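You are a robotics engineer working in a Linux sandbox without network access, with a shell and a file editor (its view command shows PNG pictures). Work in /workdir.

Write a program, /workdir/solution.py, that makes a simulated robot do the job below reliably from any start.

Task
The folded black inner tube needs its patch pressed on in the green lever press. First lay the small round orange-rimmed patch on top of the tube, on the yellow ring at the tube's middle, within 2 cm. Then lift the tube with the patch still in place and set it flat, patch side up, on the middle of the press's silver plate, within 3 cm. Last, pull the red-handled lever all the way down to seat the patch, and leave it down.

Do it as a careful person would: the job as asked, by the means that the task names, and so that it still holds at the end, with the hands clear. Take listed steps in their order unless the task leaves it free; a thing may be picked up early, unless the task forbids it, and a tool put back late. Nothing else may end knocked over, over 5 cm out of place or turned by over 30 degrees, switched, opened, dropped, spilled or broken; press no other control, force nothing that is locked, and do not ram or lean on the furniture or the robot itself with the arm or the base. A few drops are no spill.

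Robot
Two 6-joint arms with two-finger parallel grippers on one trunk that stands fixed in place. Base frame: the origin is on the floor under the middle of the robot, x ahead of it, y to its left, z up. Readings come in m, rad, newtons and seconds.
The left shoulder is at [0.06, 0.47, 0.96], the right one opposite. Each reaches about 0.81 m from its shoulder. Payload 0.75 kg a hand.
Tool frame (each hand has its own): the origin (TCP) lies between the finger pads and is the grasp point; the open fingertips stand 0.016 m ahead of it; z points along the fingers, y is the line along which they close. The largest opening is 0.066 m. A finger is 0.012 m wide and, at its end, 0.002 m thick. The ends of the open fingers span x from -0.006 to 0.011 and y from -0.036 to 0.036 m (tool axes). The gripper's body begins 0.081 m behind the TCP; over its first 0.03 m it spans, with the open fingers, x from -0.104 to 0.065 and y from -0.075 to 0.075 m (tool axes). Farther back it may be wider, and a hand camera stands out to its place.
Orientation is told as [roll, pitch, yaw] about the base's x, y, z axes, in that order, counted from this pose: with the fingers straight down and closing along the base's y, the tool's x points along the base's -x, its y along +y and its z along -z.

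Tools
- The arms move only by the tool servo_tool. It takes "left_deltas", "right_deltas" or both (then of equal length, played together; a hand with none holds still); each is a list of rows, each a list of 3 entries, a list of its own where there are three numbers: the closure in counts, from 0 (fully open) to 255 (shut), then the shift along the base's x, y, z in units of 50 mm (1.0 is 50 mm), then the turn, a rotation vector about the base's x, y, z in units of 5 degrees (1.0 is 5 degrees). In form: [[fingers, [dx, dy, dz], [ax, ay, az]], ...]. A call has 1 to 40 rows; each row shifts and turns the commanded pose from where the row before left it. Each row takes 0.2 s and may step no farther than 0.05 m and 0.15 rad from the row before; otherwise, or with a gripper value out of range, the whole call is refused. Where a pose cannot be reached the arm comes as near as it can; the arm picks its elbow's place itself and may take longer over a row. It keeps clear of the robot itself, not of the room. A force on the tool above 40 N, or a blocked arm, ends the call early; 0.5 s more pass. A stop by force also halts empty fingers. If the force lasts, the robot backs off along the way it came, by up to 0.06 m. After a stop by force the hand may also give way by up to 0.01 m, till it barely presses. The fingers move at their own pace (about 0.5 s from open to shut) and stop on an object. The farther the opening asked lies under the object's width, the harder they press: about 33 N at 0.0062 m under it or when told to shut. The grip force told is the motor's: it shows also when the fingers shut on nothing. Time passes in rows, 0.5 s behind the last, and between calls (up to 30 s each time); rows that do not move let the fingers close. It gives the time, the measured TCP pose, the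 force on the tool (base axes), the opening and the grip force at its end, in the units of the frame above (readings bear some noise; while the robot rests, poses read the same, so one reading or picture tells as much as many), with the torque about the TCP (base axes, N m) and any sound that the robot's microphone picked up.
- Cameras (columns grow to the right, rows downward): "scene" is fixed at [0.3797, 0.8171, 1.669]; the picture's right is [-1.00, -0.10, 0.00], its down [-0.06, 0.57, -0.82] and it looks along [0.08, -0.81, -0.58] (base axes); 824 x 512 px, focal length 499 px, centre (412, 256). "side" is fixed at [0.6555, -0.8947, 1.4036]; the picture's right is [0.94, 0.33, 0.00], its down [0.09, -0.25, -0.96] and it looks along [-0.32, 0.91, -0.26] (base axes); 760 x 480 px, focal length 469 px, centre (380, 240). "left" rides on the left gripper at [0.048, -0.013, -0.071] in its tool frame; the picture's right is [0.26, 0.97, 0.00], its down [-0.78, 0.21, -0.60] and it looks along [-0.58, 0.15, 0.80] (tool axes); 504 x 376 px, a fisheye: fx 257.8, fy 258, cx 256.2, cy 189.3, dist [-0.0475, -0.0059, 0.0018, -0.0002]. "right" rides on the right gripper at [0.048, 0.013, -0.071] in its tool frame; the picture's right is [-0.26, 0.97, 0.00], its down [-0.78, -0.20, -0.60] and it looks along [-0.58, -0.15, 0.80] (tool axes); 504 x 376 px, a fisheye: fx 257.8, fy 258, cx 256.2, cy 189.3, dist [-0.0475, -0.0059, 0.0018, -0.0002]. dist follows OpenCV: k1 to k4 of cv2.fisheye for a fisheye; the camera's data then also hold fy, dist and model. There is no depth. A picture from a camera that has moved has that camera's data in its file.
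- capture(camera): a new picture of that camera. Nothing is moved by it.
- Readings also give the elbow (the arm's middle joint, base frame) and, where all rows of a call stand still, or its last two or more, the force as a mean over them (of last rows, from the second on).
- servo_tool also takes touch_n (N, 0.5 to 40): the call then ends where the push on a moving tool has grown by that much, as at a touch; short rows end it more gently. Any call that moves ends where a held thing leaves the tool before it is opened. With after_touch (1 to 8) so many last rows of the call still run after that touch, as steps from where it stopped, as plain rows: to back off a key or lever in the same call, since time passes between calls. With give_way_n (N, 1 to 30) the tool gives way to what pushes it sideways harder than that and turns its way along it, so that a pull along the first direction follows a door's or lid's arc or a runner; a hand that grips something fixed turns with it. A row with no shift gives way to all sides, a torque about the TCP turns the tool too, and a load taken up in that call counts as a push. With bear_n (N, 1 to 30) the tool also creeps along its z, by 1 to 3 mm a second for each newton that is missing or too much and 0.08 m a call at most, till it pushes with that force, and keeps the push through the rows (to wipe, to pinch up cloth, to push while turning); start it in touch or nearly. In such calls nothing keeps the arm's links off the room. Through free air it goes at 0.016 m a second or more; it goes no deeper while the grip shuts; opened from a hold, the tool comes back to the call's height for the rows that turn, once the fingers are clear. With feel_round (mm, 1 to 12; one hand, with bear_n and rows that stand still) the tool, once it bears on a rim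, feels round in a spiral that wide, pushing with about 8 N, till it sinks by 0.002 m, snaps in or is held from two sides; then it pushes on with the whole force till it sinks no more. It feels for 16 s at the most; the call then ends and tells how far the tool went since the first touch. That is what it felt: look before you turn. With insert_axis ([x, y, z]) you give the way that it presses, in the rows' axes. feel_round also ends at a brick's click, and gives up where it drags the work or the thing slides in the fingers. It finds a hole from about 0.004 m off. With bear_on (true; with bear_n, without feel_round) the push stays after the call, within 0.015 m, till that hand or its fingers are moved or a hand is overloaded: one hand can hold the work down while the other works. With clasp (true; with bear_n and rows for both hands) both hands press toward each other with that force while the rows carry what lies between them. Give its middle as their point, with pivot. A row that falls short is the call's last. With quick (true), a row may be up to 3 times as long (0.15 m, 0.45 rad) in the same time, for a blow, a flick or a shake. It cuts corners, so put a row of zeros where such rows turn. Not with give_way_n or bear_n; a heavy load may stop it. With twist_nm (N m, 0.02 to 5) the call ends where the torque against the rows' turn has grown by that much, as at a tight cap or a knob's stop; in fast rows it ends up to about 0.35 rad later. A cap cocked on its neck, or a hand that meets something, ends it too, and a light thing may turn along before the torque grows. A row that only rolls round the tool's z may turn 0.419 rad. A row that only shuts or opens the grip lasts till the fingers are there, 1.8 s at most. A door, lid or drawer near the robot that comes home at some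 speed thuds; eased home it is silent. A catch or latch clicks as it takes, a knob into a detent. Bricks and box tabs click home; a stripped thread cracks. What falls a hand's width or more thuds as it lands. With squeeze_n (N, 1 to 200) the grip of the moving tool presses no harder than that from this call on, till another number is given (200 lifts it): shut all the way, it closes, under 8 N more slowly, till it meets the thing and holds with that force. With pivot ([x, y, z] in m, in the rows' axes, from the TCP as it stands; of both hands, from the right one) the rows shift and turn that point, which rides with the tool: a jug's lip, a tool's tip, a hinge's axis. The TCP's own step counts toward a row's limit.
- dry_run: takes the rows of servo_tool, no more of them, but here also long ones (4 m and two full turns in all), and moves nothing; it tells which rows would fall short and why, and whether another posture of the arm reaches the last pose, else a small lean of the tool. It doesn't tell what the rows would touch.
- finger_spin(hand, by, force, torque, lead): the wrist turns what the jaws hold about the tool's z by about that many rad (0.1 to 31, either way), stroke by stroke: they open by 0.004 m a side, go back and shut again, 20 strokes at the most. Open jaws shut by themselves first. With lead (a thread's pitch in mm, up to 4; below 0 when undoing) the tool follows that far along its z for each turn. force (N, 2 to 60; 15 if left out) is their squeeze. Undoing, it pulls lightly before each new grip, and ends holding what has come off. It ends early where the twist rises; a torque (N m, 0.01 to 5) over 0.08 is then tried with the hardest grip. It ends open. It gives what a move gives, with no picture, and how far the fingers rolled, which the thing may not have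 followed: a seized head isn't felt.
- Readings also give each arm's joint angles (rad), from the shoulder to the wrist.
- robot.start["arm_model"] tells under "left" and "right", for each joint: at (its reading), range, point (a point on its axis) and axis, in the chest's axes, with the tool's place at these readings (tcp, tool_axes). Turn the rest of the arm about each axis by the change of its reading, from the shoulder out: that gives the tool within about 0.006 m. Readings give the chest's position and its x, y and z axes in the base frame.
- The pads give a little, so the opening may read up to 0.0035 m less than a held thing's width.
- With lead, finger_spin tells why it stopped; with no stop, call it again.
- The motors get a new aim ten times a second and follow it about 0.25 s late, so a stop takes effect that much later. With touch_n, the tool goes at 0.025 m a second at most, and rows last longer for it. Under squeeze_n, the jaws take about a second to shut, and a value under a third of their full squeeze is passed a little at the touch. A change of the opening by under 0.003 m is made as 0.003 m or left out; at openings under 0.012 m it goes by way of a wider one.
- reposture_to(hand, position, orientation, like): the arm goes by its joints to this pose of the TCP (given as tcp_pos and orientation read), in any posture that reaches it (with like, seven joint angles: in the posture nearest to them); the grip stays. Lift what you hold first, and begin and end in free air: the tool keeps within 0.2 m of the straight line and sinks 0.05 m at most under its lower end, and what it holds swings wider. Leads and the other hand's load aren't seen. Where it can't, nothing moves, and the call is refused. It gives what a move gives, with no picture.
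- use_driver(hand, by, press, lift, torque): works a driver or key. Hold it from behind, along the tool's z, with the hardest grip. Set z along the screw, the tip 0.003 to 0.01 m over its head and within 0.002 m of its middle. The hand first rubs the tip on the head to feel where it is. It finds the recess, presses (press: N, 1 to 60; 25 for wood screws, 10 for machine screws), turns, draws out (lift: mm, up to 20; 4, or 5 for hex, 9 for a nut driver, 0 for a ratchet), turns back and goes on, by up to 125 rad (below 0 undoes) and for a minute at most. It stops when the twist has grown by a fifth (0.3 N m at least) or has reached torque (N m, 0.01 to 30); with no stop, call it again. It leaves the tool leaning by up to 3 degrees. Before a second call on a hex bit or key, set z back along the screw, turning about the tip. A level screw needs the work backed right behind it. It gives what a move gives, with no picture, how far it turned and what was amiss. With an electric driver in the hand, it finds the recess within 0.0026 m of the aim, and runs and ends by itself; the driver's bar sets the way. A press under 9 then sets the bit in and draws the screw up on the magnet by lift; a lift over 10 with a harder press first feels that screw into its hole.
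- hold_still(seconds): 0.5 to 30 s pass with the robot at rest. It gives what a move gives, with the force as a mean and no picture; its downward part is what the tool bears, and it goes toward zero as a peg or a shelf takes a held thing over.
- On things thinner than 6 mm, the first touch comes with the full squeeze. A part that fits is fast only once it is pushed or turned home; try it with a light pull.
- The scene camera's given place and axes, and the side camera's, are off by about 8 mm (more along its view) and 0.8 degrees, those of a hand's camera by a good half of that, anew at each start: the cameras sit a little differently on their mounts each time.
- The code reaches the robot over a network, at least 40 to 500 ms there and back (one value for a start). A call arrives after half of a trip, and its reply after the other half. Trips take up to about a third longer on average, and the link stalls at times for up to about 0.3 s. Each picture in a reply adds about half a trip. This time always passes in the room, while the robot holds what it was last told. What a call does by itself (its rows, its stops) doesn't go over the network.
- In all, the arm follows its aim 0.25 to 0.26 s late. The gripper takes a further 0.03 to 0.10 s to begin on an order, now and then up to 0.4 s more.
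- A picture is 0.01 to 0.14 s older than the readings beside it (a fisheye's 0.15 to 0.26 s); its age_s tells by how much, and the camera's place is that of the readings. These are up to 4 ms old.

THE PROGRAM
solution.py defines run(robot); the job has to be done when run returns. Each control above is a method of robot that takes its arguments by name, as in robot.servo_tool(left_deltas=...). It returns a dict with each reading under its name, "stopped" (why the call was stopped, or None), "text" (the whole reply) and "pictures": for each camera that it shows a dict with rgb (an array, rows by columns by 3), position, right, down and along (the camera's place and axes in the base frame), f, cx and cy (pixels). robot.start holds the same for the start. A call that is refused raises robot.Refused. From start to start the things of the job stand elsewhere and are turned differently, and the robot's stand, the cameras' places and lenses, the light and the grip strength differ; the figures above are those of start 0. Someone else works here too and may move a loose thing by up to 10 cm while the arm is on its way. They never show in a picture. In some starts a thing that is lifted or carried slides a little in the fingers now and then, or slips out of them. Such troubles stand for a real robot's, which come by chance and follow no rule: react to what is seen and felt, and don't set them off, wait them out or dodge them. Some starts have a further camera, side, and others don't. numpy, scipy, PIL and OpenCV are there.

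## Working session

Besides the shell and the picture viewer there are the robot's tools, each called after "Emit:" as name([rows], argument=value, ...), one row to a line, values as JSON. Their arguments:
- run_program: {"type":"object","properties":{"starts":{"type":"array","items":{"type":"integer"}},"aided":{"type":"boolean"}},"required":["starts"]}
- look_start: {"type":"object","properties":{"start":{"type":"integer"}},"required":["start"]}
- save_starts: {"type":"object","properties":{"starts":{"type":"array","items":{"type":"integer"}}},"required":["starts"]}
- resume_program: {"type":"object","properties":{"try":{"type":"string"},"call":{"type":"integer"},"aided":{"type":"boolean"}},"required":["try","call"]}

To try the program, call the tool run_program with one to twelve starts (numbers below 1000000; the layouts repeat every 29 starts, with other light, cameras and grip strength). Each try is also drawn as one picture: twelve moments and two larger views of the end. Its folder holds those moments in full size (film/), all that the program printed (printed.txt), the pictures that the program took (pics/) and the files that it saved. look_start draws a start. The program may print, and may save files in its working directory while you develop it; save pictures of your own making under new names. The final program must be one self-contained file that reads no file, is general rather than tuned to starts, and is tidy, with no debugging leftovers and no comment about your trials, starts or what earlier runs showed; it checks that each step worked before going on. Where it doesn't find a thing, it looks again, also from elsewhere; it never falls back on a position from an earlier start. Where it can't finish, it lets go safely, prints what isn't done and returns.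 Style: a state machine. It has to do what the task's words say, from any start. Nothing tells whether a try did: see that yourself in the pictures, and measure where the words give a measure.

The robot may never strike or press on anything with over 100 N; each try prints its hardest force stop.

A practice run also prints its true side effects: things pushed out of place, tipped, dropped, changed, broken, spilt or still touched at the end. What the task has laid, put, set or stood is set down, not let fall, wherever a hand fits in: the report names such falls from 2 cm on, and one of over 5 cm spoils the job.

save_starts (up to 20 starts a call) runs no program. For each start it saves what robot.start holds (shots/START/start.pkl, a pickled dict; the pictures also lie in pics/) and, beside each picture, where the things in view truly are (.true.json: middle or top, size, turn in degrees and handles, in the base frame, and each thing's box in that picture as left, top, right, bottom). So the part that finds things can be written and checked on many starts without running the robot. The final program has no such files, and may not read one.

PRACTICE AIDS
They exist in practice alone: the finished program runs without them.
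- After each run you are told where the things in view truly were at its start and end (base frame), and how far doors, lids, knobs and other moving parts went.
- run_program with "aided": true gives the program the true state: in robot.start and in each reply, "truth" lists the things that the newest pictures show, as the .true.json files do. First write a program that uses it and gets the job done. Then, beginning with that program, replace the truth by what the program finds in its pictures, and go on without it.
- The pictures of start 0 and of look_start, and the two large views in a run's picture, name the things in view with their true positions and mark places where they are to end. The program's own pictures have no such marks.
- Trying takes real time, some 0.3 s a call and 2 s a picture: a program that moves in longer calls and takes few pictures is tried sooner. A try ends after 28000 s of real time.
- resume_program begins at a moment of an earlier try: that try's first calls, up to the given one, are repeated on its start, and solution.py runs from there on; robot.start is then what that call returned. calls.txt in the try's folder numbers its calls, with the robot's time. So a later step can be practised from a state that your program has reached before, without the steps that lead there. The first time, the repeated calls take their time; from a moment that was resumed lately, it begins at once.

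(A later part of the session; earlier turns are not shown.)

```bash
cd /workdir && cat src/70_job.py
```

```text
# ---------------------------------------------------------------- the job

LEVER_TILT = np.radians(100)     # fingers a little upward: the arm stays bent, and the pull runs along them
HANDLE_DEPTH = 0.017             # of the handle's middle behind the grasp point
LEVER_DOWN = np.radians(34.5)    # beyond this it has snapped home; the tube stops it short of its full travel
MOST_VISITS = 24                 # to any one state


class Failed(Exception):
    """The job cannot go on."""


class Job:
    """A state machine: each state is a method that returns the next state, or None at the end."""

    def __init__(self, robot):
        self.robot, self.world = robot, World()
        self.arms = [Arm(robot, side) for side in ("left", "right")]
        self.cameras = [name for name in ("scene", "side") if name in robot.start["pictures"]]
        self.arm = None              # the arm that is away from home
        self.load = None             # the thing being worked on
        self.plan = None             # how it is to be carried
        self.hold = None             # its pose in the tool's frame while it is held
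        self.watch = None            # on the tube while it is held
        self.hinge = None            # of the lever, as the hand on its handle reckons it

    def run(self):
        state, visits = self.survey, Counter()
        try:
            while state is not None:
                visits[state] += 1
                if visits[state] > MOST_VISITS:
                    raise Failed(f"too many attempts at '{state.__name__}'")
                try:
                    state = state()
                except Stopped:
                    state = self.recover
        except (Failed, self.robot.Refused) as reason:
            self.give_up(reason)

    # ------------------------------------------------------------ finding out

    def survey(self):
        """Seek what is not found yet with the fixed cameras."""
        world = self.world
        for view in self.fixed_views():
            if world.press.pose is None:
                world.press.pose = find_press(view)
            for thing in (world.tube, world.patch, world.tub):
                if world.press.pose is not None and thing.pose is None:
                    world.sight(thing, view)
            if not world.missing():
                return self.decide
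        if self.hold:
            return self.put_down
        return self.search_press if world.press.pose is None else self.search_bench

    def search_press(self):
        """Seek the press with the hands' cameras, from close to their homes."""
        for arm, swerve in product(self.arms, np.radians([-20, -45, 0, 20, 45])):
            self.use(arm)
            arm.go(Pose(arm.home.pos + [-0.06, 0, 0.05], grip_rotation(swerve, np.radians(50))))
            seen = find_press(arm.look())
            if seen is not None:
                self.world.press.pose = Pose.level([*seen.pos[:2], BENCH_Z + PLATE_RISE], seen.yaw)
                return self.survey
        raise Failed("the press is not to be seen")

    def search_bench(self):
        """Look the bench over with the hands' cameras."""
        world = self.world
        for x, y in [(-0.03, -0.22), (-0.03, -0.35), (0.0, -0.05), (0.1, -0.25), (0.0, 0.1)]:
            place = world.press.pose.at([x, y, -PLATE_RISE])
            for arm in self.nearest_arms(place):
                for vantage in vantages(world, arm, place)[:1]:
                    self.look_from(arm, vantage)
                    if not world.missing():
                        return self.decide
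        raise Failed(" and ".join(thing.name for thing in world.missing()) + " not to be seen")

    def decide(self):
        """Choose the first step that is not done yet."""
        world = self.world
        if self.hold:
            return self.carry
        self.load = next((load for load in (world.patch, world.tube) if not world.in_place(load)), None)
        if self.load is None:
            return self.grip_lever
        self.plan = plan_carry(world, self.arms, self.load)
        if self.plan is None and self.load.seen_by is not None:
            raise Failed(f"no arm can bring the {self.load.name} to its place")
        self.use(self.plan.arm if self.plan else self.nearest_arms(self.load.pose.pos)[0])
        return self.pick if self.load.seen_by is self.arm else self.inspect

    def inspect(self):
        """Have the working hand look at the press, at the load and at the other loose thing."""
        world = self.world
        if world.missing():
            return self.survey
        self.look_at(world.press)
        self.load.seen_by = None
        for thing in (self.load, world.tube, world.patch):
            if not self.look_at(thing):
                world.put(thing, None)
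                return self.survey
        return self.decide

    # ------------------------------------------------------------ carrying the patch and the tube

    def pick(self):
        """Steer the fingers onto the load, with a new look at every step."""
        world, arm, load = self.world, self.arm, self.load
        planned, borne = load.pose.pos, 0.0
        self.travel(stand_off(load.grasp(load.pose, self.plan.rot), HOVER), load)
        arm.set_opening(load.opening)
        for _ in range(12):
            if not world.sight(load, arm.look(), arm):
                break
            if flat(load.pose.pos - planned) > 0.03:
                return self.withdraw
            grasp = load.grasp(load.pose, self.plan.rot)
            miss = arm.pose.at(TIP) - grasp.at(TIP)
            ahead, aside, above = miss @ turn(bearing(grasp.normal) * UP)
            aligned = abs(ahead) < load.leeway[0] and abs(aside) < load.leeway[1]
            if aligned and above + abs(arm.pose.rot[2, 1]) * arm.opening / 2 < load.leeway[2] + borne / 4:
                return self.lift
            off_line = flat(miss - above * way_out(grasp) / way_out(grasp)[2])
            if above < 0.014 and (aligned or not borne and off_line < 0.006):
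                arm.go(grasp.plus(-load.bear * UP), speed=0.04)
                borne += load.bear
            else:
                distance = 0.025 if above > 0.028 or off_line > 0.012 else 0.01
                arm.go(stand_off(grasp, distance).plus(borne * UP), speed=0.05)
                borne = 0.0
        return self.abandon_grasp

    def lift(self):
        """Close the fingers and raise the load. The tube has to come up level."""
        arm, load = self.arm, self.load
        arm.set_opening(max(load.widths[0] - 0.007, 0.0), squeeze_n=load.squeeze)
        if not self.holding():
            return self.abandon_grasp
        self.hold = arm.pose.inverse() @ load.pose
        self.watch = TubeWatch(arm.look(), arm.pose, load.pose) if load is self.world.tube else None
        arm.go(self.carrying_pose(), speed=0.04, within=0.005)
        if not self.holding() or (not self.look_while_holding() and len(load.failed) < 3):
            return self.abandon_grasp
        return self.carry

    def abandon_grasp(self):
        """Have the planner prefer another grasp."""
        self.load.failed += (self.plan.rot,)
        return self.put_down

    def put_down(self):
        """Leave what is held on whatever is beneath it."""
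        self.lower()
        return self.withdraw

    def carry(self):
        """Bring the held load over its goal, or over a place from which another grasp takes it on."""
        world, arm, load = self.world, self.arm, self.load
        start = self.carrying_pose()
        leg = plan_placing(world, arm, load, start, self.hold, self.destination(), WORST_COST)
        if leg.arm is None:
            places = relay_places(world, self.arms, load, 20) + relay_places(world, [arm], load, 5)
            legs = (plan_placing(world, arm, load, start, self.hold, place, WORST_COST) for place in places)
            leg = next((replace(leg, relay=True) for leg in legs if leg.arm), None)
            if leg is None:
                raise Failed(f"there is no place within reach for the {load.name}")
        self.plan = replace(leg, relay=leg.relay or self.plan.relay)
        poses = between([start @ self.hold, *leg.path], 0.015, 0.1)
        for stage in np.array_split(poses, np.ceil(len(poses) / 5)):
            arm.go(*(pose @ self.hold.inverse() for pose in stage), speed=0.06)
            if not self.holding():
                return self.withdraw
            self.look_while_holding()
            if flat(self.destination() - leg.end.pos) > 0.03:
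                return self.carry
        return self.set_down

    def set_down(self):
        """Lower the load, steering by what it is to lie on, until it rests there."""
        world, arm, load = self.world, self.arm, self.load
        descents = 0
        for allowed in load.tolerance * np.array([0.3, 0.4, 0.5, 0.6, 0.7, 0.8]):
            if load is world.patch and not self.plan.relay and world.tube.seen_by is None:
                world.put(world.tube, None)
                return self.survey
            place = Pose(self.destination(), self.plan.end.rot)
            miss = (arm.pose @ self.hold).pos - place.pos
            if flat(miss) > 0.03:
                return self.carry
            over = flat(miss) < allowed
            if over and (miss[2] < 0.003 or descents == 2):
                return self.withdraw
            descents = descents + 1 if over else 0
            arm.go(place.plus((-0.003 if over else 0.009) * UP) @ self.hold.inverse(), speed=0.03)
            if not self.holding():
                break
            self.look_while_holding()
        return self.put_down

    def withdraw(self):
        """Open the hand and draw it clear."""
        arm, load = self.arm, self.load
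        if self.hold:
            pose = arm.pose @ self.hold
            self.world.put(load, Pose.level([*pose.pos[:2], self.world.height(load, pose.pos)], pose.yaw))
        self.hold, load.seen_by = None, None
        arm.set_opening(load.opening, squeeze_n=200)
        clear = HOVER - (arm.pose.at(TIP)[2] - load.pose.at(load.grip)[2])
        arm.go(stand_off(arm.pose, max(clear, 0.01)), speed=0.05, within=0.01)
        arm.set_opening(FULL_OPENING)
        return self.inspect

    def recover(self):
        """After a stop, back away from whatever was met. What is still held is put down, to be taken anew."""
        arm = self.arm
        if self.hold and not self.holding():
            return self.withdraw
        if self.hold:
            arm.go(arm.pose.plus([-0.01, 0.0, 0.0]), speed=0.04)
            return self.abandon_grasp
        arm.go(arm.pose.plus([-0.025, 0.0, 0.015]), speed=0.04)
        arm.set_opening(FULL_OPENING, squeeze_n=200)
        return self.inspect if self.load else self.survey

    # ------------------------------------------------------------ the lever

    def grip_lever(self):
        """Steer the nearer hand onto the red handle and close it."""
        press = self.world.press.pose
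        handle = handle_pose(press, self.world.lever).pos
        self.use(self.nearest_arms(handle)[0])
        arm, rot = self.arm, grip_rotation(press.yaw, LEVER_TILT)

        def facing_handle(distance):
            return Pose(handle + (HANDLE_DEPTH - distance) * rot[:, 2], rot)

        self.travel(facing_handle(0.14))
        for distance in (0.07, 0.0):
            for shift in ([0, 0, 0], [0.03, 0, -0.02], [0, 0.03, 0], [0, -0.06, 0]):
                if any(shift):
                    arm.go(arm.pose.shifted(shift))
                handle = self.sight_handle()
                if handle is not None:
                    break
            else:
                return self.check_lever
            arm.go(facing_handle(distance), speed=0.06, within=0.004)
        arm.set_opening(0.0, squeeze_n=200)
        return self.pull_lever if arm.opening > HANDLE_RADIUS else self.release_lever

    def pull_lever(self):
        """Draw the handle along its arc, stroke by stroke, until it goes no farther."""
        world, arm = self.world, self.arm
        axis, stalls = -world.press.pose.rot[:, 1], 0
        while arm.opening > HANDLE_RADIUS and world.lever < LEVER_TRAVEL + np.radians(4):
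            stroke = np.radians(5 if world.lever < LEVER_TRAVEL - np.radians(8) else 2.5)
            start, radial = arm.pose, unit(arm.pose.pos - self.hinge)
            give = np.clip(0.0003 * (arm.force @ radial), -0.005, 0.005) * radial
            end = Pose(start.swung(self.hinge, turn(stroke * axis)).pos + give, start.rot)
            arm.play(between([start, end], 0.007, 0.1))
            gain = np.arcsin(np.cross(radial, unit(arm.pose.pos - self.hinge)) @ axis)
            world.lever += gain
            stalls = stalls + 1 if gain < np.radians(0.8) else 0
            if stalls >= (2 if world.lever > LEVER_TRAVEL - np.radians(3) else 4):
                break
        world.lever = np.clip(world.lever, 0.0, LEVER_TRAVEL)
        return self.release_lever

    def release_lever(self):
        """Let go of the handle, draw back and see where it stays."""
        self.arm.set_opening(FULL_OPENING)
        self.arm.go(self.arm.pose.shifted([0, 0, -0.11]), speed=0.06)
        seen = self.sight_handle() is not None
        return self.grip_lever if seen and self.world.lever < LEVER_DOWN else self.check_lever

    def check_lever(self):
        """With the hands clear, see whether the lever is down."""
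        world = self.world
        self.use(None)
        angles = (rough_lever_angle(view, world.press.pose) for view in self.fixed_views())
        angle = next((angle for angle in angles if angle is not None), world.lever)
        if abs(angle - world.lever) > np.radians(12):
            world.lever = angle
        if world.lever < LEVER_DOWN:
            return self.grip_lever
        print("Done: the patch is on the tube, the tube is on the plate and the lever is down.")
        return None

    def give_up(self, reason):
        """Set down what is held, take the hand away and tell what is left undone."""
        world, arm = self.world, self.arm
        try:
            if arm is not None:
                self.lower()
                arm.set_opening(FULL_OPENING)
                arm.go(arm.pose.shifted([0, 0, -HOVER]), speed=0.05)
                self.hold = None
                self.use(None)
        except (Stopped, self.robot.Refused):
            print("The hand could not be taken home.")
        known = not world.missing()
        steps = {"the patch is not on the ring": known and world.in_place(world.patch),
                 "the tube is not on the plate": known and world.in_place(world.tube),
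                 "the lever is not down": world.lever > LEVER_DOWN}
        print(f"Not finished ({reason}): " + ", ".join(step for step, done in steps.items() if not done) + ".")

    # ------------------------------------------------------------ helpers

    def fixed_views(self):
        return (View(self.robot.capture(camera=name)["pictures"][name]) for name in self.cameras)

    def nearest_arms(self, place):
        return sorted(self.arms, key=lambda arm: flat(place - arm.shoulder))

    def use(self, arm):
        """Make this the working arm; the other one goes home first."""
        if self.arm not in (None, arm):
            self.travel(self.arm.home)
        self.arm = arm

    def travel(self, end, load=None):
        """Move the working hand to a pose, round whatever stands in the way."""
        arm, world = self.arm, self.world
        path = [end]
        if world.press.pose is not None:
            _, path = route(world, arm, arm.pose, end, hand_body(arm.opening), world.obstacles(load, wary=1.8))
        arm.go(*path)

    def look_from(self, arm, vantage):
        self.use(arm)
        self.travel(vantage)
        self.world.observe(arm.look(), arm)

    def look_at(self, thing):
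        """See a thing with the working hand, from other sides if need be, unless it has already; True if it has."""
        for vantage in vantages(self.world, self.arm, thing.pose.pos):
            if thing.seen_by is not self.arm:
                self.look_from(self.arm, vantage)
        return thing.seen_by is self.arm

    def sight_handle(self):
        """The handle's middle as the working hand sees it, or None.
        At the top it tells where the hinge is, and once it has been pulled, how far down the lever is."""
        world, press = self.world, self.world.press.pose
        seen = find_handle(self.arm.look(), handle_pose(press, world.lever), 0.08)
        if seen is None:
            return None
        if self.hinge is None or world.lever == 0:
            self.hinge = seen.pos + press.rot @ (HINGE - handle_at(world.lever)[0])
        else:
            world.lever = np.clip(lever_angle_of((seen.pos - self.hinge) @ press.rot), 0.0, LEVER_TRAVEL)
        return seen.pos

    def holding(self):
        return self.load.widths[0] < self.arm.opening < self.load.widths[1]

    def carrying_pose(self):
        """The tool pose that holds the load level over its present place, at the height for carrying."""
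        held = self.arm.pose @ self.hold
        return Pose.level([*held.pos[:2], carry_height(self.world, self.load)], held.yaw) @ self.hold.inverse()

    def destination(self):
        return self.plan.end.pos if self.plan.relay else self.world.goal(self.load)

    def lower(self):
        """Lower what is held until it is down, or the robot stops it there."""
        arm = self.arm
        if self.hold and self.holding():
            held = (arm.pose @ self.hold).pos
            with suppress(Stopped):
                arm.go(arm.pose.plus((self.world.height(self.load, held) - held[2]) * UP), speed=0.03, within=0.005)

    def look_while_holding(self):
        """See where the tube is: before a hand that brings the patch, or in the hand. False if it sags there."""
        world, arm = self.world, self.arm
        view = arm.look()
        if self.load is world.patch:
            world.tube.seen_by = None
            world.sight(world.tube, view, arm)
            return True
        hold = self.watch.level_hold(view, arm.pose)
        if hold is not None and np.linalg.norm(hold.pos - self.hold.pos) > 0.004:
            self.hold = hold
        return hold is not None


def run(robot):
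    Job(robot).run()
```

```bash
cd /workdir && cat src/30_things.py src/40_arm.py
```

```text
# ---------------------------------------------------------------- finding the things

def patch_model(eye):
    rim = with_wall(circle("rim", PATCH_RADIUS, PATCH_RIM_TOP, "orange", "high"), eye, 0.0006)
    return [rim, circle("core", PATCH_CORE, PATCH_TOP, "light", "low", 32)]


def tube_corners():
    quarters = [(TUBE_HALF - TUBE_CORNER) * signs + TUBE_CORNER * heading(np.radians(90 * i + angle))[:2]
                for i, signs in enumerate([(1, 1), (-1, 1), (-1, -1), (1, -1)]) for angle in (0, 30, 60, 90)]
    return np.array(quarters)


TUBE_OUTLINE = polygon("outline", tube_corners(), "ground", "low", 0.007, 0.4)


def tube_model(eye):
    return [with_wall(TUBE_OUTLINE, eye, TUBE_THICK), circle("ring", RING_RADIUS, RING_TOP, "yellow", "line"),
            *cylinder("valve", VALVE, VALVE_HEIGHT, VALVE_RADIUS, eye, "brass", 8)]


PLATE_CORNERS = PLATE_HALF * np.array([[1, 1, 0], [-1, 1, 0], [-1, -1, 0], [1, -1, 0]])
PLATE_OUTLINE = polygon("outline", PLATE_CORNERS[:, :2], "light", "any", 0.012)
PLATE_SIDES = [segment(name, a, b, unit(a + b), "green", "low", 20, 0.5)
               for name, a, b in zip(("left", "front", "right", "back"), PLATE_CORNERS, np.roll(PLATE_CORNERS, -1, 0))]


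def plate_model(eye):
    """The plate's top is the one thing on the press that is not green."""
    return [PLATE_OUTLINE, *PLATE_SIDES]


def lever_turn(angle):
    return turn([0.0, -angle, 0.0])


def handle_at(angle):
    """The handle's middle and its direction away from the hinge, in the press's frame."""
    arm = lever_turn(angle) @ (HANDLE_UP - HINGE)
    return HINGE + arm, unit(arm)


def lever_angle_of(spoke):
    """How far down the lever is when its handle lies this way from the hinge, in the press's axes."""
    top = HANDLE_UP - HINGE
    return np.arctan2(top[2], -top[0]) - np.arctan2(spoke[2], -spoke[0])


def handle_model(eye):
    """The red handle: origin in its middle, z away from the hinge."""
    return cylinder("handle", -HANDLE_HALF * UP, 2 * HANDLE_HALF, HANDLE_RADIUS, eye, "red", 14)


def finger_model(opening):
    """The outlines of both fingertips, in the tool's frame."""
    edges = []
    for side in (-1, 1):
        y = side * opening / 2
        lower, upper = TIP + [0, y, 0], np.array([-0.0004, y, TIP[2]])
        edges += [segment("tips", lower, upper, UP, "light", "low", 10),
                  segment("backs", lower, [0.0115, y + side * 0.009, 0.002], [1, side, 0], "light", "low", 14, 0.5),
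                  segment("fronts", upper, [-0.008, y + side * 0.0025, 0.002], [-1, -side, 0], "light", "low", 14, 0.3)]
    return lambda eye: edges


def finger_hulls(opening):
    """Corners that enclose each finger, in the tool's frame."""
    corners = np.array([[0.0097, 0, 0.016], [-0.0004, 0, 0.016], [0.0115, 0.009, 0.002], [-0.008, 0, 0.002],
                        [0.016, 0.030, -0.028], [0.018, 0.045, -0.04], [-0.026, 0, -0.03], [-0.04, 0, -0.06],
                        [-0.04, 0.04, -0.06], [0.016, 0.04, -0.06]])
    return [(corners + [0, opening / 2, 0]) * [1, side, 1] for side in (-1, 1)]


def fingertip_offset(view, tool, opening):
    """Where the fingers are seen, as a pose near `tool`; None if they do not stand out."""
    model = finger_model(opening)
    edges = model(None)
    points, outward = (np.vstack([getattr(edge, part) for edge in edges]) for part in ("points", "outward"))
    steps = np.arange(-0.012, 0.0121, 0.0015)
    shifts = np.stack(np.meshgrid(steps, steps, steps[::2]), -1).reshape(-1, 1, 3)
    inside, outside = (view.sample(view.shades["light"], view.project(tool.at(points + shifts + d * unit(outward))))
                       for d in (-0.0012, 0.0012))
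    start = tool.shifted(shifts[np.clip(outside - inside, -1, 0.8).mean(1).argmax(), 0])
    fit = fit_pose(view, start, model, [0.01] * 3 + [0.002] * 3, (6, 4, 3, 3))
    return fit.pose if min(fit.found["tips"], fit.found["backs"]) > 0.75 else None


def slack_for(view):
    """How far a level thing may seem to be off: a fixed camera is true, a hand's camera leans with the arm."""
    if view.fisheye:
        return [0.03, 0.03, 0.02, 0.06, 0.06, 0.3]
    return [0.03, 0.03, 0.0005, 0.005, 0.005, 0.3]


def reaches_for(view, pose, error):
    first = np.clip(error * view.pixels_per_metre(pose.pos), 3, 24)
    return [max(first * share, 2.5) for share in (1, 0.8, 0.5, 0.3, 0.15, 0.1)]


def find_patch(view, guess, reach):
    """The fit of the patch's underside near `guess`, or None."""
    best, best_score = None, 0.0
    for place in ring_places(view, "orange", guess, reach, PATCH_CORE, PATCH_RADIUS, 3):
        start = guess.shifted(place)
        fit = fit_pose(view, start, patch_model, slack_for(view)[:5] + [1e-4], reaches_for(view, start, 0.006))
        score = fit.found["rim"] + fit.found["core"]
        if (min(fit.share("rim"), fit.share("core")) > 0.6 and score > max(best_score, 0.9)
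                and abs(guess.local(fit.pose.pos)[2]) < 0.06):
            best, best_score = fit, score
    return best


def tube_yaw(view, middle):
    """The way from a ring at `middle` to the valve, judged by the dark outline and the brass stem."""
    outline = TUBE_OUTLINE
    yaws = np.linspace(0, np.pi, 36, endpoint=False)
    contrast = []
    for yaw in yaws:
        pose = middle.shifted([0, 0, 0], yaw)
        inner, outer = (view.project(pose.at(outline.points + d * outline.outward)) for d in (-0.012, 0.014))
        step = view.sample(view.shades["light"], outer) - view.sample(view.shades["light"], inner)
        contrast.append(np.mean(np.clip(step, -0.5, 0.8) * view.sees(inner) * view.sees(outer)))
    return yaws[np.argmax(contrast)]


def find_tube(view, guess, reach):
    """The fit of the tube's top near `guess`, with x toward the valve, or None."""
    starts = [(guess, 0.004), (guess, 0.012)]
    for place in ring_places(view, "yellow", guess, reach, RING_RADIUS - 0.004, RING_RADIUS + 0.004, 3):
        yaw = tube_yaw(view, guess.shifted(place))
        starts += [(guess.shifted(place, yaw + way), 0.012) for way in (0.0, np.pi)]
    best, best_score = None, 0.0
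    for start, error in starts:
        fit = fit_pose(view, start, tube_model, slack_for(view), reaches_for(view, start, error))
        score = fit.found["outline"] + fit.found["ring"] + 0.3 * fit.found["valve"]
        score += 0.05 * np.cos(fit.pose.yaw - guess.yaw)
        agrees = np.median([fit.share(name) for name in fit.found]) > 0.45
        needed = ("outline",) if min(fit.share("outline"), fit.share("valve")) > 0.6 else ("outline", "ring")
        clashes = any(fit.found[name] < 0.3 * fit.shown[name] - 0.03 for name in needed)
        if agrees and not clashes and score > max(best_score, 0.55) and abs(guess.local(fit.pose.pos)[2]) < 0.06:
            best, best_score = fit, score
    return best


class TubeWatch:
    """The look of the tube's middle as the fingers closed on the valve. It moves in the hand's view if the tube slides."""
    REACH, CELL = 0.065, 0.0005

    def __init__(self, view, tool, tube):
        window = view.facing(tube.pos)
        self.hold, self.window = tool.inverse() @ tube, tool.inverse() @ window
        self.response = window.rot[:, :2].T @ np.c_[np.cross(UP, tube.pos - tube.at(VALVE)), -VALVE[0] * UP]
        places, warmth, _ = view.plan("brass", window, self.REACH, self.CELL)
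        self.look = warmth[np.ix_(np.abs(places[:, 0, 0]) < 0.032, np.abs(places[0, :, 1]) < 0.008)]

    def level_hold(self, view, tool):
        """The tube's pose in the tool's frame, as it may have swung about the valve; None if it sags."""
        _, warmth, _ = view.plan("brass", tool @ self.window, self.REACH, self.CELL)
        match = cv2.matchTemplate(warmth, self.look, cv2.TM_CCOEFF_NORMED)
        best = np.unravel_index(match.argmax(), match.shape)
        swing, sag = np.linalg.pinv(self.response) @ (self.CELL * (best - (np.array(match.shape) - 1) / 2))
        if match[best] < 0.65 or abs(sag) > np.radians(5):
            return None
        return self.hold.shifted(VALVE, swing).shifted(-VALVE)


def find_plate(view, guess, reach, swing=0.08):
    """The fit of the plate's top within about `reach` and `swing` of `guess`, or None."""
    spread = np.array([reach, reach, *slack_for(view)[2:5], swing]) / 2
    start = island_pose(view, guess, "green", PLATE_OUTLINE, spread)
    fit = fit_pose(view, start, plate_model, spread, reaches_for(view, start, 0.004), guess)
    left, front, right, back = (fit.found[side.name] for side in PLATE_SIDES)
    shown = sum(fit.shown[side.name] for side in PLATE_SIDES)
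    if min(left + right, front + back) > 0.3 and left + front + right + back > 0.6 * shown:
        return fit
    return None


def handle_pose(press, angle):
    middle, direction = handle_at(angle)
    return press @ Pose(middle, np.c_[np.cross([0, 1, 0], direction), [0, 1, 0], direction])


def find_handle(view, guess, reach):
    """The pose of the red handle near `guess`, or None."""
    facing = view.facing(guess.pos)
    for place in blob_places(view, "red", facing, reach, 3):
        start = Pose(facing.at(place), guess.rot)
        fit = fit_pose(view, start, handle_model, [0.02] * 3 + [0.06] * 3, reaches_for(view, start, 0.02))
        if fit.found["handle"] > 0.55:
            return fit.pose
    return None


def shows_handle(view, press, angle, reach):
    """Whether something red shows where the handle would be with the lever at this angle."""
    return len(blob_places(view, "red", view.facing(handle_pose(press, angle).pos), reach, 1)) > 0


def rough_lever_angle(view, press):
    """How far down the lever is, by where along its arc the most red shows. None if none does."""
    angles = np.linspace(0, LEVER_TRAVEL, 9)
    steps = np.arange(-0.03, 0.031, 0.005)
    window = np.stack(np.meshgrid(steps, steps, [0.0]), -1).reshape(-1, 3)
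    reds = [np.mean(view.sample(view.shades["red"], view.project(view.facing(handle_pose(press, angle).pos).at(window))) > 0.6)
            for angle in angles]
    return angles[np.argmax(reds)] if max(reds) > 0.1 else None


def find_press(view):
    """The press's frame, sought before the robot: a raised red handle with the plate beneath it. None if not seen."""
    area = Pose.level([0.55, 0.1, BENCH_Z + PLATE_RISE])
    beneath_red = blob_places(view, "red", area.plus(HANDLE_UP[2] * UP), 0.45, 5)
    guesses = [(area.shifted(place - [HANDLE_UP[0], 0, 0]), 0.04) for place in beneath_red] + [(area, 0.3)]
    for guess, reach in guesses:
        plate = find_plate(view, guess, reach, 0.6)
        if plate is not None and shows_handle(view, plate.pose, 0.0, 0.05):
            return plate.pose
    return None


def find_tub(view, guess, reach):
    """The foot of the blue-lidded tub near `guess`, or None."""
    band = guess.plus((TUB_HEIGHT - 0.012) * UP)
    return next((Fit(guess.shifted(place), np.eye(6)) for place in blob_places(view, "blue", band, reach, 1)), None)


# ---------------------------------------------------------------- the arms

FINGERS_DOWN = np.diag([-1.0, 1.0, -1.0])
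JOINT_SLACK = np.array([0.005, 0.039, 0, 0.016, 0, 0, 0])    # rad that a command turns back before its joint follows

# An arm's offsets from its readings: seven joints, its stand's x and y, and a shift and a turn of the hand.
OFFSET_SPREAD = np.r_[np.full(7, 0.04), 0.02, 0.02, np.full(3, 0.003), np.full(3, 0.01)]
OFFSET_DRIFT = np.r_[np.full(7, 0.01), 0.0, 0.0, np.full(3, 0.008), np.full(3, 0.02)]     # over a metre's travel
SIGHT_FLOOR = np.r_[np.full(3, 0.0005), np.full(3, 0.003)]
MOST_MISFIT = 25.0           # of a sighting, in squared standard deviations


class Stopped(Exception):
    """The robot ended a move early."""


def grip_rotation(azimuth, tilt):
    """Fingers that close level, pointing toward `azimuth` and `tilt` away from straight down."""
    return turn(azimuth * UP) @ turn([0.0, -tilt, 0.0]) @ FINGERS_DOWN


def tool_at(tip, rot):
    return Pose(tip - rot @ TIP, rot)


def between(path, stride, swing):
    """Poses along straight lines through a path, at most `stride` and `swing` apart, without the first."""
    poses = []
    for a, b in zip(path, path[1:]):
        length, angle = np.linalg.norm(a.step_to(b).reshape(2, 3), axis=1)
        count = int(np.ceil(max(length / stride, angle / swing, 1)))
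        poses += [a.toward(b, i / count) for i in range(1, count + 1)]
    return poses


class Arm:
    """One arm with its hand camera. `pose` is the tool's pose as read, put right by the arm's offsets, which a
    Kalman filter learns from what the camera sees. All moves are steps from that pose, since the soft joints
    never quite reach their command."""

    def __init__(self, robot, side):
        self.robot, self.side = robot, side
        self.grip, self.slack, self.mount = 0, JOINT_SLACK / 2, None
        self.offsets, self.doubt = np.zeros(len(OFFSET_SPREAD)), np.diag(OFFSET_SPREAD ** 2)
        self.model = {key: np.array(robot.start["arm_model"][side][key]) for key in ("at", "range", "point", "axis", "tcp")}
        shoulder, elbow, wrist = self.model["point"][[1, 3, 5]]
        self.stand = shoulder + robot.start["chest position"]
        self.span = np.linalg.norm(elbow - shoulder) + np.linalg.norm(wrist - elbow)
        self.hand_length = np.linalg.norm(self.model["tcp"] - wrist)
        self.read(robot.start)
        self.home = self.pose
        if side in robot.start["pictures"]:
            self.calibrate(robot.start["pictures"][side])

    def read(self, reply):
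        rot = Rotation.from_euler("xyz", reply[self.side + "_orientation"]).as_matrix() @ FINGERS_DOWN
        self.reading = Pose(np.array(reply[self.side + "_tcp_pos"]), rot)
        self.joints = np.array(reply[self.side + "_joint angles"])
        self.opening = reply[self.side + "_gripper_width"]
        self.force = np.array(reply[self.side + "_force"])
        self.stopped = reply["stopped"]
        self.correct()

    def correct(self):
        self.pose = self.reading.moved(self.effects(self.joints) @ self.offsets)
        self.shoulder = self.stand + [*self.offsets[7:9], 0.0]

    def effects(self, joints):
        """How each offset shifts and turns the tool at these joint angles, a column for each."""
        link, axes = Pose.level([0, 0, 0]), []
        for point, axis, angle in zip(self.model["point"], self.model["axis"], joints - self.model["at"]):
            point, axis = link.at(point), link.rot @ axis
            axes.append((point, axis))
            link = link.swung(point, turn(angle * axis))
        tcp = link.at(self.model["tcp"])
        jacobian = np.array([np.r_[np.cross(axis, tcp - point), axis] for point, axis in axes]).T
        return np.c_[jacobian, np.eye(6)[:, :2], np.kron(np.eye(2), link.rot)]

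    def wrist(self, pose):
        return pose.pos - self.hand_length * pose.normal

    def stretch(self, pose):
        """The share of its full span that the arm needs for a tool pose."""
        return np.linalg.norm(self.wrist(pose) - self.shoulder) / self.span

    def elbow(self, pose):
        reach = self.wrist(pose) - self.shoulder
        angle = np.arcsin(unit(reach)[2]) + np.arccos(min(self.stretch(pose), 1.0))
        return self.shoulder + self.span / 2 * (np.cos(angle) * heading(bearing(reach)) + np.sin(angle) * UP)

    def joints_along(self, poses):
        """The joint angles at each of some tool poses that lead on from the present one in short steps."""
        joints, free = self.joints, np.ptp(self.model["range"], axis=1) > 0.1
        for a, b in zip([self.pose, *poses], poses):
            jacobian = self.effects(joints)[:, :7] * free
            joints = joints + jacobian.T @ np.linalg.solve(jacobian @ jacobian.T + 0.0003 * np.eye(6), a.step_to(b))
            yield joints

    def play(self, poses, **options):
        """Command one tool pose a row and then rest for a row; False if the robot stopped it."""
        aims = [pose.moved(-self.effects(joints) @ self.offsets) for pose, joints in zip(poses, self.joints_along(poses))]
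        aims = [self.reading, *between([self.reading, *aims], 0.048, 0.14)]
        steps = np.array([a.step_to(b) for a, b in zip(aims, aims[1:] + aims[-1:])])
        self.doubt += np.diag(OFFSET_DRIFT ** 2) * np.linalg.norm(steps * np.repeat([1.0, 0.2], 3), axis=1).sum()
        rows = [[self.grip, (step[:3] / 0.05).tolist(), (np.degrees(step[3:]) / 5).tolist()] for step in steps]
        for first in range(0, len(rows), 40):
            self.read(self.robot.servo_tool(**{self.side + "_deltas": rows[first:first + 40]}, **options))
            if self.stopped:
                self.slack = JOINT_SLACK / 2
                return False
        return True

    def follow(self, path, speed):
        """Pass through tool poses at `speed` (m/s), taking up a joint's slack wherever it reverses."""
        poses = between([self.pose, *path], 0.2 * speed, min(1.5 * speed, 0.1))
        aims, slack, start, mark = [], self.slack, self.joints, self.joints
        for pose, joints in zip(poses, self.joints_along(poses)):
            turning = np.abs(joints - mark) > 0.006
            slack, mark = np.where(turning, JOINT_SLACK * (joints > mark), slack), np.where(turning, joints, mark)
            aims.append(pose.moved(self.effects(joints)[:, :7] @ (slack - self.slack)))
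        if not self.play(aims):
            raise Stopped(self.stopped)
        stuck = np.abs(self.joints - start) < 0.005
        self.slack = np.clip(slack + stuck * (joints - self.joints), 0, JOINT_SLACK)

    def go(self, *path, speed=0.11, within=None):
        """Follow a path; with `within`, make up what the soft joints leave to the last pose."""
        self.follow(path, speed)
        for _ in range(2):
            if within is not None and np.linalg.norm(path[-1].pos - self.pose.pos) > within:
                self.follow(path[-1:], speed)

    def set_opening(self, opening, **options):
        self.grip = int(round(255 * (1 - opening / FULL_OPENING)))
        self.play([], **options)

    def calibrate(self, picture):
        """Set the camera's true place on the hand from where it sees the fingertips."""
        view = View(picture)
        seen = fingertip_offset(view, self.reading, self.opening)
        if seen is not None:
            self.mount = view.camera.inverse() @ self.reading @ seen.inverse() @ view.camera

    def look(self):
        picture = self.robot.capture(camera=self.side)["pictures"][self.side]
        if self.mount is None and self.opening > 0.045:
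            self.calibrate(picture)
        view = View(picture, self.mount)
        view.camera = self.pose @ self.reading.inverse() @ view.camera
        for hull in finger_hulls(self.opening):
            view.hide(self.pose.at(hull), 4 if self.mount else 20)
        return view

    def align(self, view, fit, true, known):
        """Learn from a fit in this hand's view, given the `known` ones among the six values of the thing's `true`
        pose. Puts the view right and returns the thing's pose in it, or None if no likely offsets explain it."""
        effects = self.effects(self.joints)
        effects[:3] += np.cross(effects[3:].T, fit.pose.pos - self.pose.pos).T
        effects, miss = effects[known], fit.pose.step_to(true)[known]
        noise = (fit.doubt + np.diag(SIGHT_FLOOR ** 2))[np.ix_(known, known)]
        trust = np.linalg.inv(effects @ self.doubt @ effects.T + noise)
        if miss @ trust @ miss > MOST_MISFIT:
            return None
        gain, before = self.doubt @ effects.T @ trust, self.pose
        self.offsets += gain @ miss
        self.doubt -= gain @ effects @ self.doubt
        self.correct()
        correction = self.pose @ before.inverse()
        view.camera = correction @ view.camera
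        return correction @ fit.pose
```

```bash
cd /workdir && cat src/45_clear.py src/50_world.py src/60_plan.py
```

```text
# ---------------------------------------------------------------- clearance: everything as balls (x, y, z, radius)

def balls_along(a, b, radius):
    a, b = np.asarray(a, float), np.asarray(b, float)
    count = int(np.ceil(np.linalg.norm(b - a) / radius)) + 1
    return np.c_[np.linspace(a, b, count), np.full(count, radius)]


def balls_round(middle, radius, thickness, count):
    ring = [middle + (radius - thickness) * heading(angle) for angle in np.linspace(0, 2 * np.pi, count, endpoint=False)]
    return np.c_[ring, np.full(count, thickness)]


def placed(pose, balls):
    return np.c_[pose.at(balls[:, :3]), balls[:, 3]]


def gap(some, others):
    """The least distance between two sets of balls."""
    if len(some) == 0 or len(others) == 0:
        return 1.0
    return float(np.min(cdist(some[:, :3], others[:, :3]) - some[:, 3:] - others[:, 3]))


def press_balls(press, angle=0.0, handle=True):
    """The press with its lever `angle` down from the top, and the lamp pole on the bench."""
    lowered = np.vstack([balls_along([0, 0, 0], [-0.2, 0, 0], 0.02), balls_along([-0.21, 0, 0], [-0.21, 0, -0.09], 0.013),
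                         balls_round(np.array([-0.21, 0, -0.103]), 0.056, 0.011, 20),
                         balls_round(np.array([-0.21, 0, -0.103]), 0.035, 0.012, 8)])
    parts = [placed(Pose(HINGE, lever_turn(angle - LEVER_TRAVEL)), lowered)]
    middle, direction = handle_at(angle)
    if handle:
        parts.append(balls_along(HINGE, middle + (HANDLE_HALF - 0.01) * direction, 0.017))
    parts += [balls_along([0.21, y, 0.0], [0.21, y, 0.08], 0.04) for y in (-0.015, 0.015)]
    parts.append(balls_along([0.24, -0.32, 0.0], [0.24, -0.32, 0.5], 0.02))
    return placed(press, np.vstack(parts))


def tub_balls(tub):
    return placed(tub, np.vstack([balls_round(z * UP, TUB_RADIUS + 0.002, 0.016, 10) for z in (0.012, 0.033, 0.055, 0.077)]))


def plate_balls(press):
    corners = PLATE_CORNERS * (1 - 0.01 / PLATE_HALF) - 0.01 * UP
    return placed(press, np.vstack([balls_along(a, b, 0.01) for a, b in zip(corners, np.roll(corners, -1, 0))]))


def finger_balls(opening):
    """Both fingers, in the tool's frame."""
    one = np.array([[0.006, 0.002, 0.012, 0.004], [0.004, 0.004, 0.004, 0.007], [0.001, 0.008, -0.008, 0.011],
                    [-0.001, 0.013, -0.022, 0.015], [-0.003, 0.02, -0.04, 0.021], [-0.003, 0.015, -0.062, 0.021]])
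    one[:, 1] += opening / 2
    return np.vstack([one, one * [1, -1, 1, 1]])


TUBE_RIM = np.c_[TUBE_OUTLINE.points - 0.005 * (TUBE_OUTLINE.outward + UP), np.full(len(TUBE_OUTLINE.points), 0.005)]
VALVE_BALLS = balls_along(VALVE, VALVE + 0.022 * UP, 0.005)
HAND_BALLS = np.vstack([
    balls_along([0.005, -0.06, -0.092], [0.005, 0.06, -0.092], 0.024),         # the fingers' rail
    balls_along([0.0, 0.0, -0.11], [0.0, 0.0, -0.2], 0.038),                   # motors and wrist
    [[-0.085, 0.0, -0.113, 0.032], [-0.05, 0.0, -0.112, 0.026]],               # the housing on top
    balls_along([0.048, -0.013, -0.08], [0.048, 0.013, -0.08], 0.017)])        # the camera beneath


# ---------------------------------------------------------------- what is known of the bench

@dataclass(eq=False)
class Thing:
    name: str
    find: Callable
    rise: float                  # of its origin over what it stands on
    pose: Pose = None            # None while it is not found
    seen_by: Arm = None          # the hand that last saw it there


@dataclass(eq=False)
class Load(Thing):
    """A thing that is carried, and how it is held."""
    rim: np.ndarray = None       # balls along its edge, in its own frame
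    grip: np.ndarray = None      # where the fingertips go, in its own frame
    ahead: float = 0.0           # and how far past that place they go
    leeway: tuple = ()           # how far they may be off on closing: ahead or behind, aside, above
    bear: float = 0.0            # how far the command goes below the place, so that both fingertips touch down
    tilts: tuple = ()            # of the hand, the best one first
    opening: float = 0.0
    widths: tuple = ()           # openings that mean a sound hold
    squeeze: float = 200.0
    relay_cost: float = 0.0      # of setting it down on the way, in the planner's terms
    tolerance: float = 0.0       # how far off its goal it may be seen to lie
    failed: tuple = ()           # the hand's rotations in grasps that came to nothing

    def grasp(self, pose, rot):
        """The tool pose that holds it as it lies at `pose`."""
        return tool_at(pose.at(self.grip) + self.ahead * heading(bearing(rot[:, 2])), rot)


class World:
    """Places are told in the frame in which the press was first found, to which each hand aligns itself."""

    def __init__(self):
        self.press = Thing("press", find_plate, PLATE_RISE)
        self.tub = Thing("tub", find_tub, 0.0)
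        self.patch = Load("patch", find_patch, 0.0, rim=balls_round(0.003 * UP, PATCH_RADIUS, 0.003, 16),
                          grip=np.zeros(3), leeway=(0.005, 0.005, 0.0), bear=0.004,
                          tilts=np.radians([22, 15, 30, 38, 44, 50, 55]), opening=0.058, widths=(0.039, 0.047),
                          squeeze=8.0, relay_cost=0.35, tolerance=0.015)
        self.tube = Load("tube", find_tube, TUBE_THICK, rim=TUBE_RIM,
                         grip=VALVE + 0.004 * UP, ahead=-0.003, leeway=(0.0025, 0.005, 0.004),
                         tilts=np.radians([50, 55]), opening=0.03, widths=(0.0045, 0.009),
                         relay_cost=0.8, tolerance=0.018)
        self.lever = 0.0

    def on_bench(self, point, margin=0.0):
        x, y, _ = self.press.pose.local(point)
        return BENCH_X[0] + margin < x < BENCH_X[1] - margin and BENCH_Y[0] + margin < y < BENCH_Y[1] - margin

    def on_tube(self, point):
        return self.tube.pose is not None and np.all(np.abs(self.tube.pose.local(point)[:2]) < TUBE_HALF)

    def height(self, thing, point):
        """The height of a thing's origin when it lies at a place."""
        if thing is self.patch and self.on_tube(point):
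            return self.tube.pose.pos[2]
        on_plate = isinstance(thing, Load) and np.all(np.abs(self.press.pose.local(point)[:2]) < PLATE_HALF)
        return BENCH_Z + PLATE_RISE * on_plate + thing.rise

    def base(self, load):
        """The thing on whose middle a load belongs."""
        return self.tube if load is self.patch else self.press

    def goal(self, load):
        return self.base(load).pose.pos + load.rise * UP

    def in_place(self, load):
        return load.seen_by is not None and flat(load.pose.pos - self.goal(load)) < load.tolerance

    def missing(self):
        return [thing for thing in (self.press, self.tube, self.patch) if thing.pose is None]

    def put(self, thing, pose, seen_by=None):
        """Note a thing's new pose, or None if it is lost. A patch on the tube goes along with it."""
        patch = self.patch
        if thing is self.tube and patch.pose is not None and self.on_tube(patch.pose.pos):
            patch.pose = pose and pose @ thing.pose.inverse() @ patch.pose
            patch.seen_by = patch.seen_by if seen_by else None
        thing.pose, thing.seen_by = pose, seen_by

    def sight(self, thing, view, arm=None):
        """Seek a thing in a view, near its last place or else all over the bench; True if it is there.
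        A hand that sees the fixed press, or anything that lies level, learns its own pose by it."""
        if thing.pose is not None:
            fit = thing.find(view, thing.pose, 0.06 if thing is self.press else 0.14)
        else:
            middle = self.press.pose.at([np.mean(BENCH_X), np.mean(BENCH_Y), thing.rise - PLATE_RISE])
            fit = thing.find(view, Pose.level(middle, self.press.pose.yaw), 0.33)
        if fit is None or not self.on_bench(fit.pose.pos, -0.04):
            return False
        if thing is self.press:
            if arm.align(view, fit, thing.pose, known=[0, 1, 2, 3, 4, 5]) is None:
                arm.doubt *= 2
                return False
            thing.seen_by = arm
            return True
        seen, height = fit.pose, self.height(thing, fit.pose.pos)
        if arm is not None:
            seen = arm.align(view, fit, Pose.level([*seen.pos[:2], height], seen.yaw), known=[2, 3, 4])
        lies_askew = seen is None
        self.put(thing, fit.pose if lies_askew else Pose.level(view.onto(seen.pos, height), seen.yaw), arm)
        return True

    def observe(self, view, arm):
        """Note all that a hand's view shows."""
        for thing in (self.press, self.tube, self.patch):
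            self.sight(thing, view, arm)
        if self.tub.pose is None:
            self.sight(self.tub, view, arm)

    def obstacles(self, load=None, wary=1.0, handle=True):
        """What a hand with this load keeps clear of, as pairs of balls and the margin to them."""
        tall = [press_balls(self.press.pose, self.lever, handle)]
        low = [plate_balls(self.press.pose)]
        if self.tub.pose is not None:
            tall.append(tub_balls(self.tub.pose))
        if self.tube.pose is not None and load is not self.tube:
            low.append(placed(self.tube.pose, np.vstack([TUBE_RIM, VALVE_BALLS])))
        return [(np.vstack(tall), 0.04 * wary), (np.vstack(low), 0.015 * wary)]


# ---------------------------------------------------------------- planning: costs are 0 when easy and 1 at a limit

SWERVES = np.radians(np.arange(-75, 76, 15))         # of the fingers from the arm's own direction
HOVER = 0.05                                         # stand-off from a grasp
CARRY_GAP = 0.017                                    # between a carried thing and what it passes over
WORST_COST = 4.0


def ramp(value, easy, limit):
    return max(0.0, (value - easy) / (limit - easy)) ** 3


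def crowding(balls, obstacles):
    """The cost of passing so close to the obstacles; what lies lower than all of the balls does not count."""
    floor = np.min(balls[:, 2] - balls[:, 3]) + 0.004
    return sum(ramp(gap(balls, group[group[:, 2] + group[:, 3] > floor]), margin, 0.0) for group, margin in obstacles)


def hand_body(opening):
    return np.vstack([HAND_BALLS, finger_balls(opening)])


def strain(arm, tool, body, obstacles):
    """The cost of a tool pose: reach, a nearly straight wrist, and clearance of the forearm and of `body`."""
    stretch = arm.stretch(tool)
    if stretch > 1.0:
        return ramp(stretch, 0.9, 0.995)
    elbow, wrist = arm.elbow(tool), arm.wrist(tool)
    bend = np.arccos(np.clip(unit(wrist - elbow) @ tool.normal, -1, 1))
    balls = np.vstack([placed(tool, body), balls_along(elbow, wrist, 0.035)])
    return (ramp(stretch, 0.9, 0.995) + ramp(stretch, 0.45, 0.25) + 0.4 * ramp(bend, 0.4, 0.0)
            + crowding(balls, obstacles))


def way_out(tool):
    """The direction, back and up, in which a hand leaves a grasp."""
    return unit(UP - 2 * tool.normal)


def stand_off(tool, distance):
    return tool.plus(distance * way_out(tool))


def route(world, arm, start, end, body, obstacles, hold=None, bound=np.inf):
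    """The cheapest way between two tool poses, if it costs less than `bound`: its cost and its path.
    With a load in `hold` it stays low and over the bench."""
    best = [end]
    rises = (0.0, 0.06, 0.12) if hold is None else (0.0,)
    for back, rise, shares in product((0.0, 0.03, 0.06, 0.1, 0.16), rises, ((0.5,), (0.15, 0.85), (0.3,), (0.75,))):
        detour = rise * UP - back * world.press.pose.rot[:, 0]
        path = [start.toward(end, share).plus(detour) for share in shares] + [end]
        cost = 0.5 * np.linalg.norm(detour)
        for pose in between([start, *path], 0.025, 0.15):
            cost += 0.25 * strain(arm, pose, body, obstacles)
            cost += 0.1 * (hold is not None and not world.on_bench((pose @ hold).pos, 0.015))
            if cost >= bound:
                break
        else:
            bound, best = cost, path
    return bound, best


def vantages(world, arm, place):
    """Tool poses from which a hand's camera sees a place, best first."""
    body, obstacles = hand_body(FULL_OPENING), world.obstacles(wary=2.0)
    options = []
    for swerve in np.radians([0, -25, 25, 50]):
        azimuth = bearing(place - arm.shoulder) + swerve
        tools = {back: tool_at(place + 0.11 * UP - back * heading(azimuth), grip_rotation(azimuth, np.radians(30)))
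                 for back in (0.08, 0.12, 0.16, 0.2, 0.25, 0.32, 0.4)}
        options.append(min(((strain(arm, tool, body, obstacles) + back + 0.05 * abs(swerve), tool)
                            for back, tool in tools.items()), key=lambda option: option[0]))
    return [tool for cost, tool in sorted(options, key=lambda option: option[0]) if cost < 1.2]


def standing_cost(arm, tool, body, obstacles):
    """The cost of coming in to a tool pose, and of leaving it."""
    cost = strain(arm, tool, body, obstacles)
    return cost if cost > 1 else max(cost, strain(arm, stand_off(tool, HOVER), body, obstacles))


def laden_body(load, hold):
    return np.vstack([hand_body(load.opening), placed(hold, load.rim)])


@dataclass
class Carry:
    cost: float
    arm: Arm = None
    rot: np.ndarray = None       # of the hand as it takes the load
    end: Pose = None             # of the load
    path: list = None            # of the load, as far as over the end
    relay: bool = False          # whether it ends on the bench, to be taken on from there


def carry_height(world, load):
    return max(world.goal(load)[2], world.height(load, load.pose.pos)) + CARRY_GAP


def plan_placing(world, arm, load, tool, hold, place, bound=np.inf):
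    """The best way to a place for a load that a hand, lifted to `tool`, has in `hold`."""
    body, obstacles = laden_body(load, hold), world.obstacles(load)
    ends = []
    for swerve in SWERVES:
        swing = wrap(bearing(place - arm.shoulder) + swerve - bearing(tool.normal))
        end = Pose.level(place, (tool @ hold).yaw + swing)
        cost = standing_cost(arm, end @ hold.inverse(), body, obstacles)
        if cost < 1:
            ends.append((cost + 0.04 * swerve ** 2 + 0.02 * swing ** 2, end))
    best = Carry(bound)
    for cost, end in sorted(ends, key=lambda option: option[0]):
        if cost < best.cost:
            over = end.plus((carry_height(world, load) - place[2]) * UP) @ hold.inverse()
            way, path = route(world, arm, tool, over, body, obstacles, hold, best.cost - cost)
            if way < best.cost - cost:
                best = Carry(cost + way, arm, tool.rot, end, [pose @ hold for pose in path])
    return best


def plan_leg(world, arm, load, source, place, bound):
    """The best way, cheaper than `bound`, for one arm to take a load from a pose to a place."""
    body, obstacles = hand_body(load.opening), world.obstacles(load)
    picks = []
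    for tilt, swerve in product(load.tilts, SWERVES):
        azimuth = bearing(source.at(load.grip) - arm.shoulder) + swerve
        tool = load.grasp(source, grip_rotation(azimuth, tilt))
        cost = standing_cost(arm, tool, body, obstacles)
        if cost < 1:
            cost += 0.04 * swerve ** 2 + 0.5 * (tilt - load.tilts[0]) ** 2 + ramp(tilt, np.radians(40), np.radians(60))
            overhang = abs((source.pos - source.at(load.grip)) @ heading(azimuth))     # makes the load sag
            repeats = sum(np.linalg.norm(rotvec(tool.rot @ rot.T)) < 0.2 for rot in load.failed)
            picks.append((cost + ramp(overhang, 0.0, 0.08) + 0.1 * repeats, tool))
    best, lift = Carry(bound), (carry_height(world, load) - source.pos[2]) * UP
    for cost, tool in sorted(picks, key=lambda pick: pick[0]):
        if cost < best.cost:
            leg = plan_placing(world, arm, load, tool.plus(lift), tool.inverse() @ source, place, best.cost - cost)
            if leg.arm:
                best = replace(leg, cost=cost + leg.cost)
    return best


def relay_places(world, arms, load, count):
    """Free places on the bench that lie within easy reach of all these arms."""
    obstacles = world.obstacles(load, wary=2.0)
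    options = []
    for x, y in product(np.arange(*BENCH_X, 0.015), np.arange(*BENCH_Y, 0.015)):
        pose = Pose.level(world.press.pose.at([x, y, load.rise - PLATE_RISE]), load.pose.yaw)
        distance = flat(pose.pos - load.pose.pos)
        if world.on_bench(pose.pos, 0.035) and distance > 0.03 and world.height(load, pose.pos) < pose.pos[2] + 0.005:
            reach = sum(ramp(flat(pose.at(load.grip) - arm.shoulder), 0.6, 0.76) for arm in arms)
            options.append((reach + crowding(placed(pose, load.rim), obstacles) + distance, pose.pos))
    return [place for _, place in sorted(options, key=lambda option: option[0])[:count]]


def plan_carry(world, arms, load):
    """The next carry on a load's way to its goal: straight there, or to where another grasp can take it on."""
    def direct(source, bound):
        legs = [plan_leg(world, arm, load, source, world.goal(load), bound) for arm in arms]
        return min(legs, key=lambda leg: leg.cost)

    best = direct(load.pose, WORST_COST)
    if best.cost > 2 * load.relay_cost:
        for place, arm in product(relay_places(world, arms, load, 5), arms):
            first = plan_leg(world, arm, load, load.pose, place, best.cost - load.relay_cost)
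            if first.arm:
                second = direct(first.end, best.cost - load.relay_cost - first.cost)
                if second.arm:
                    best = replace(first, cost=first.cost + load.relay_cost + second.cost, relay=True)
    return best if best.arm else None
```

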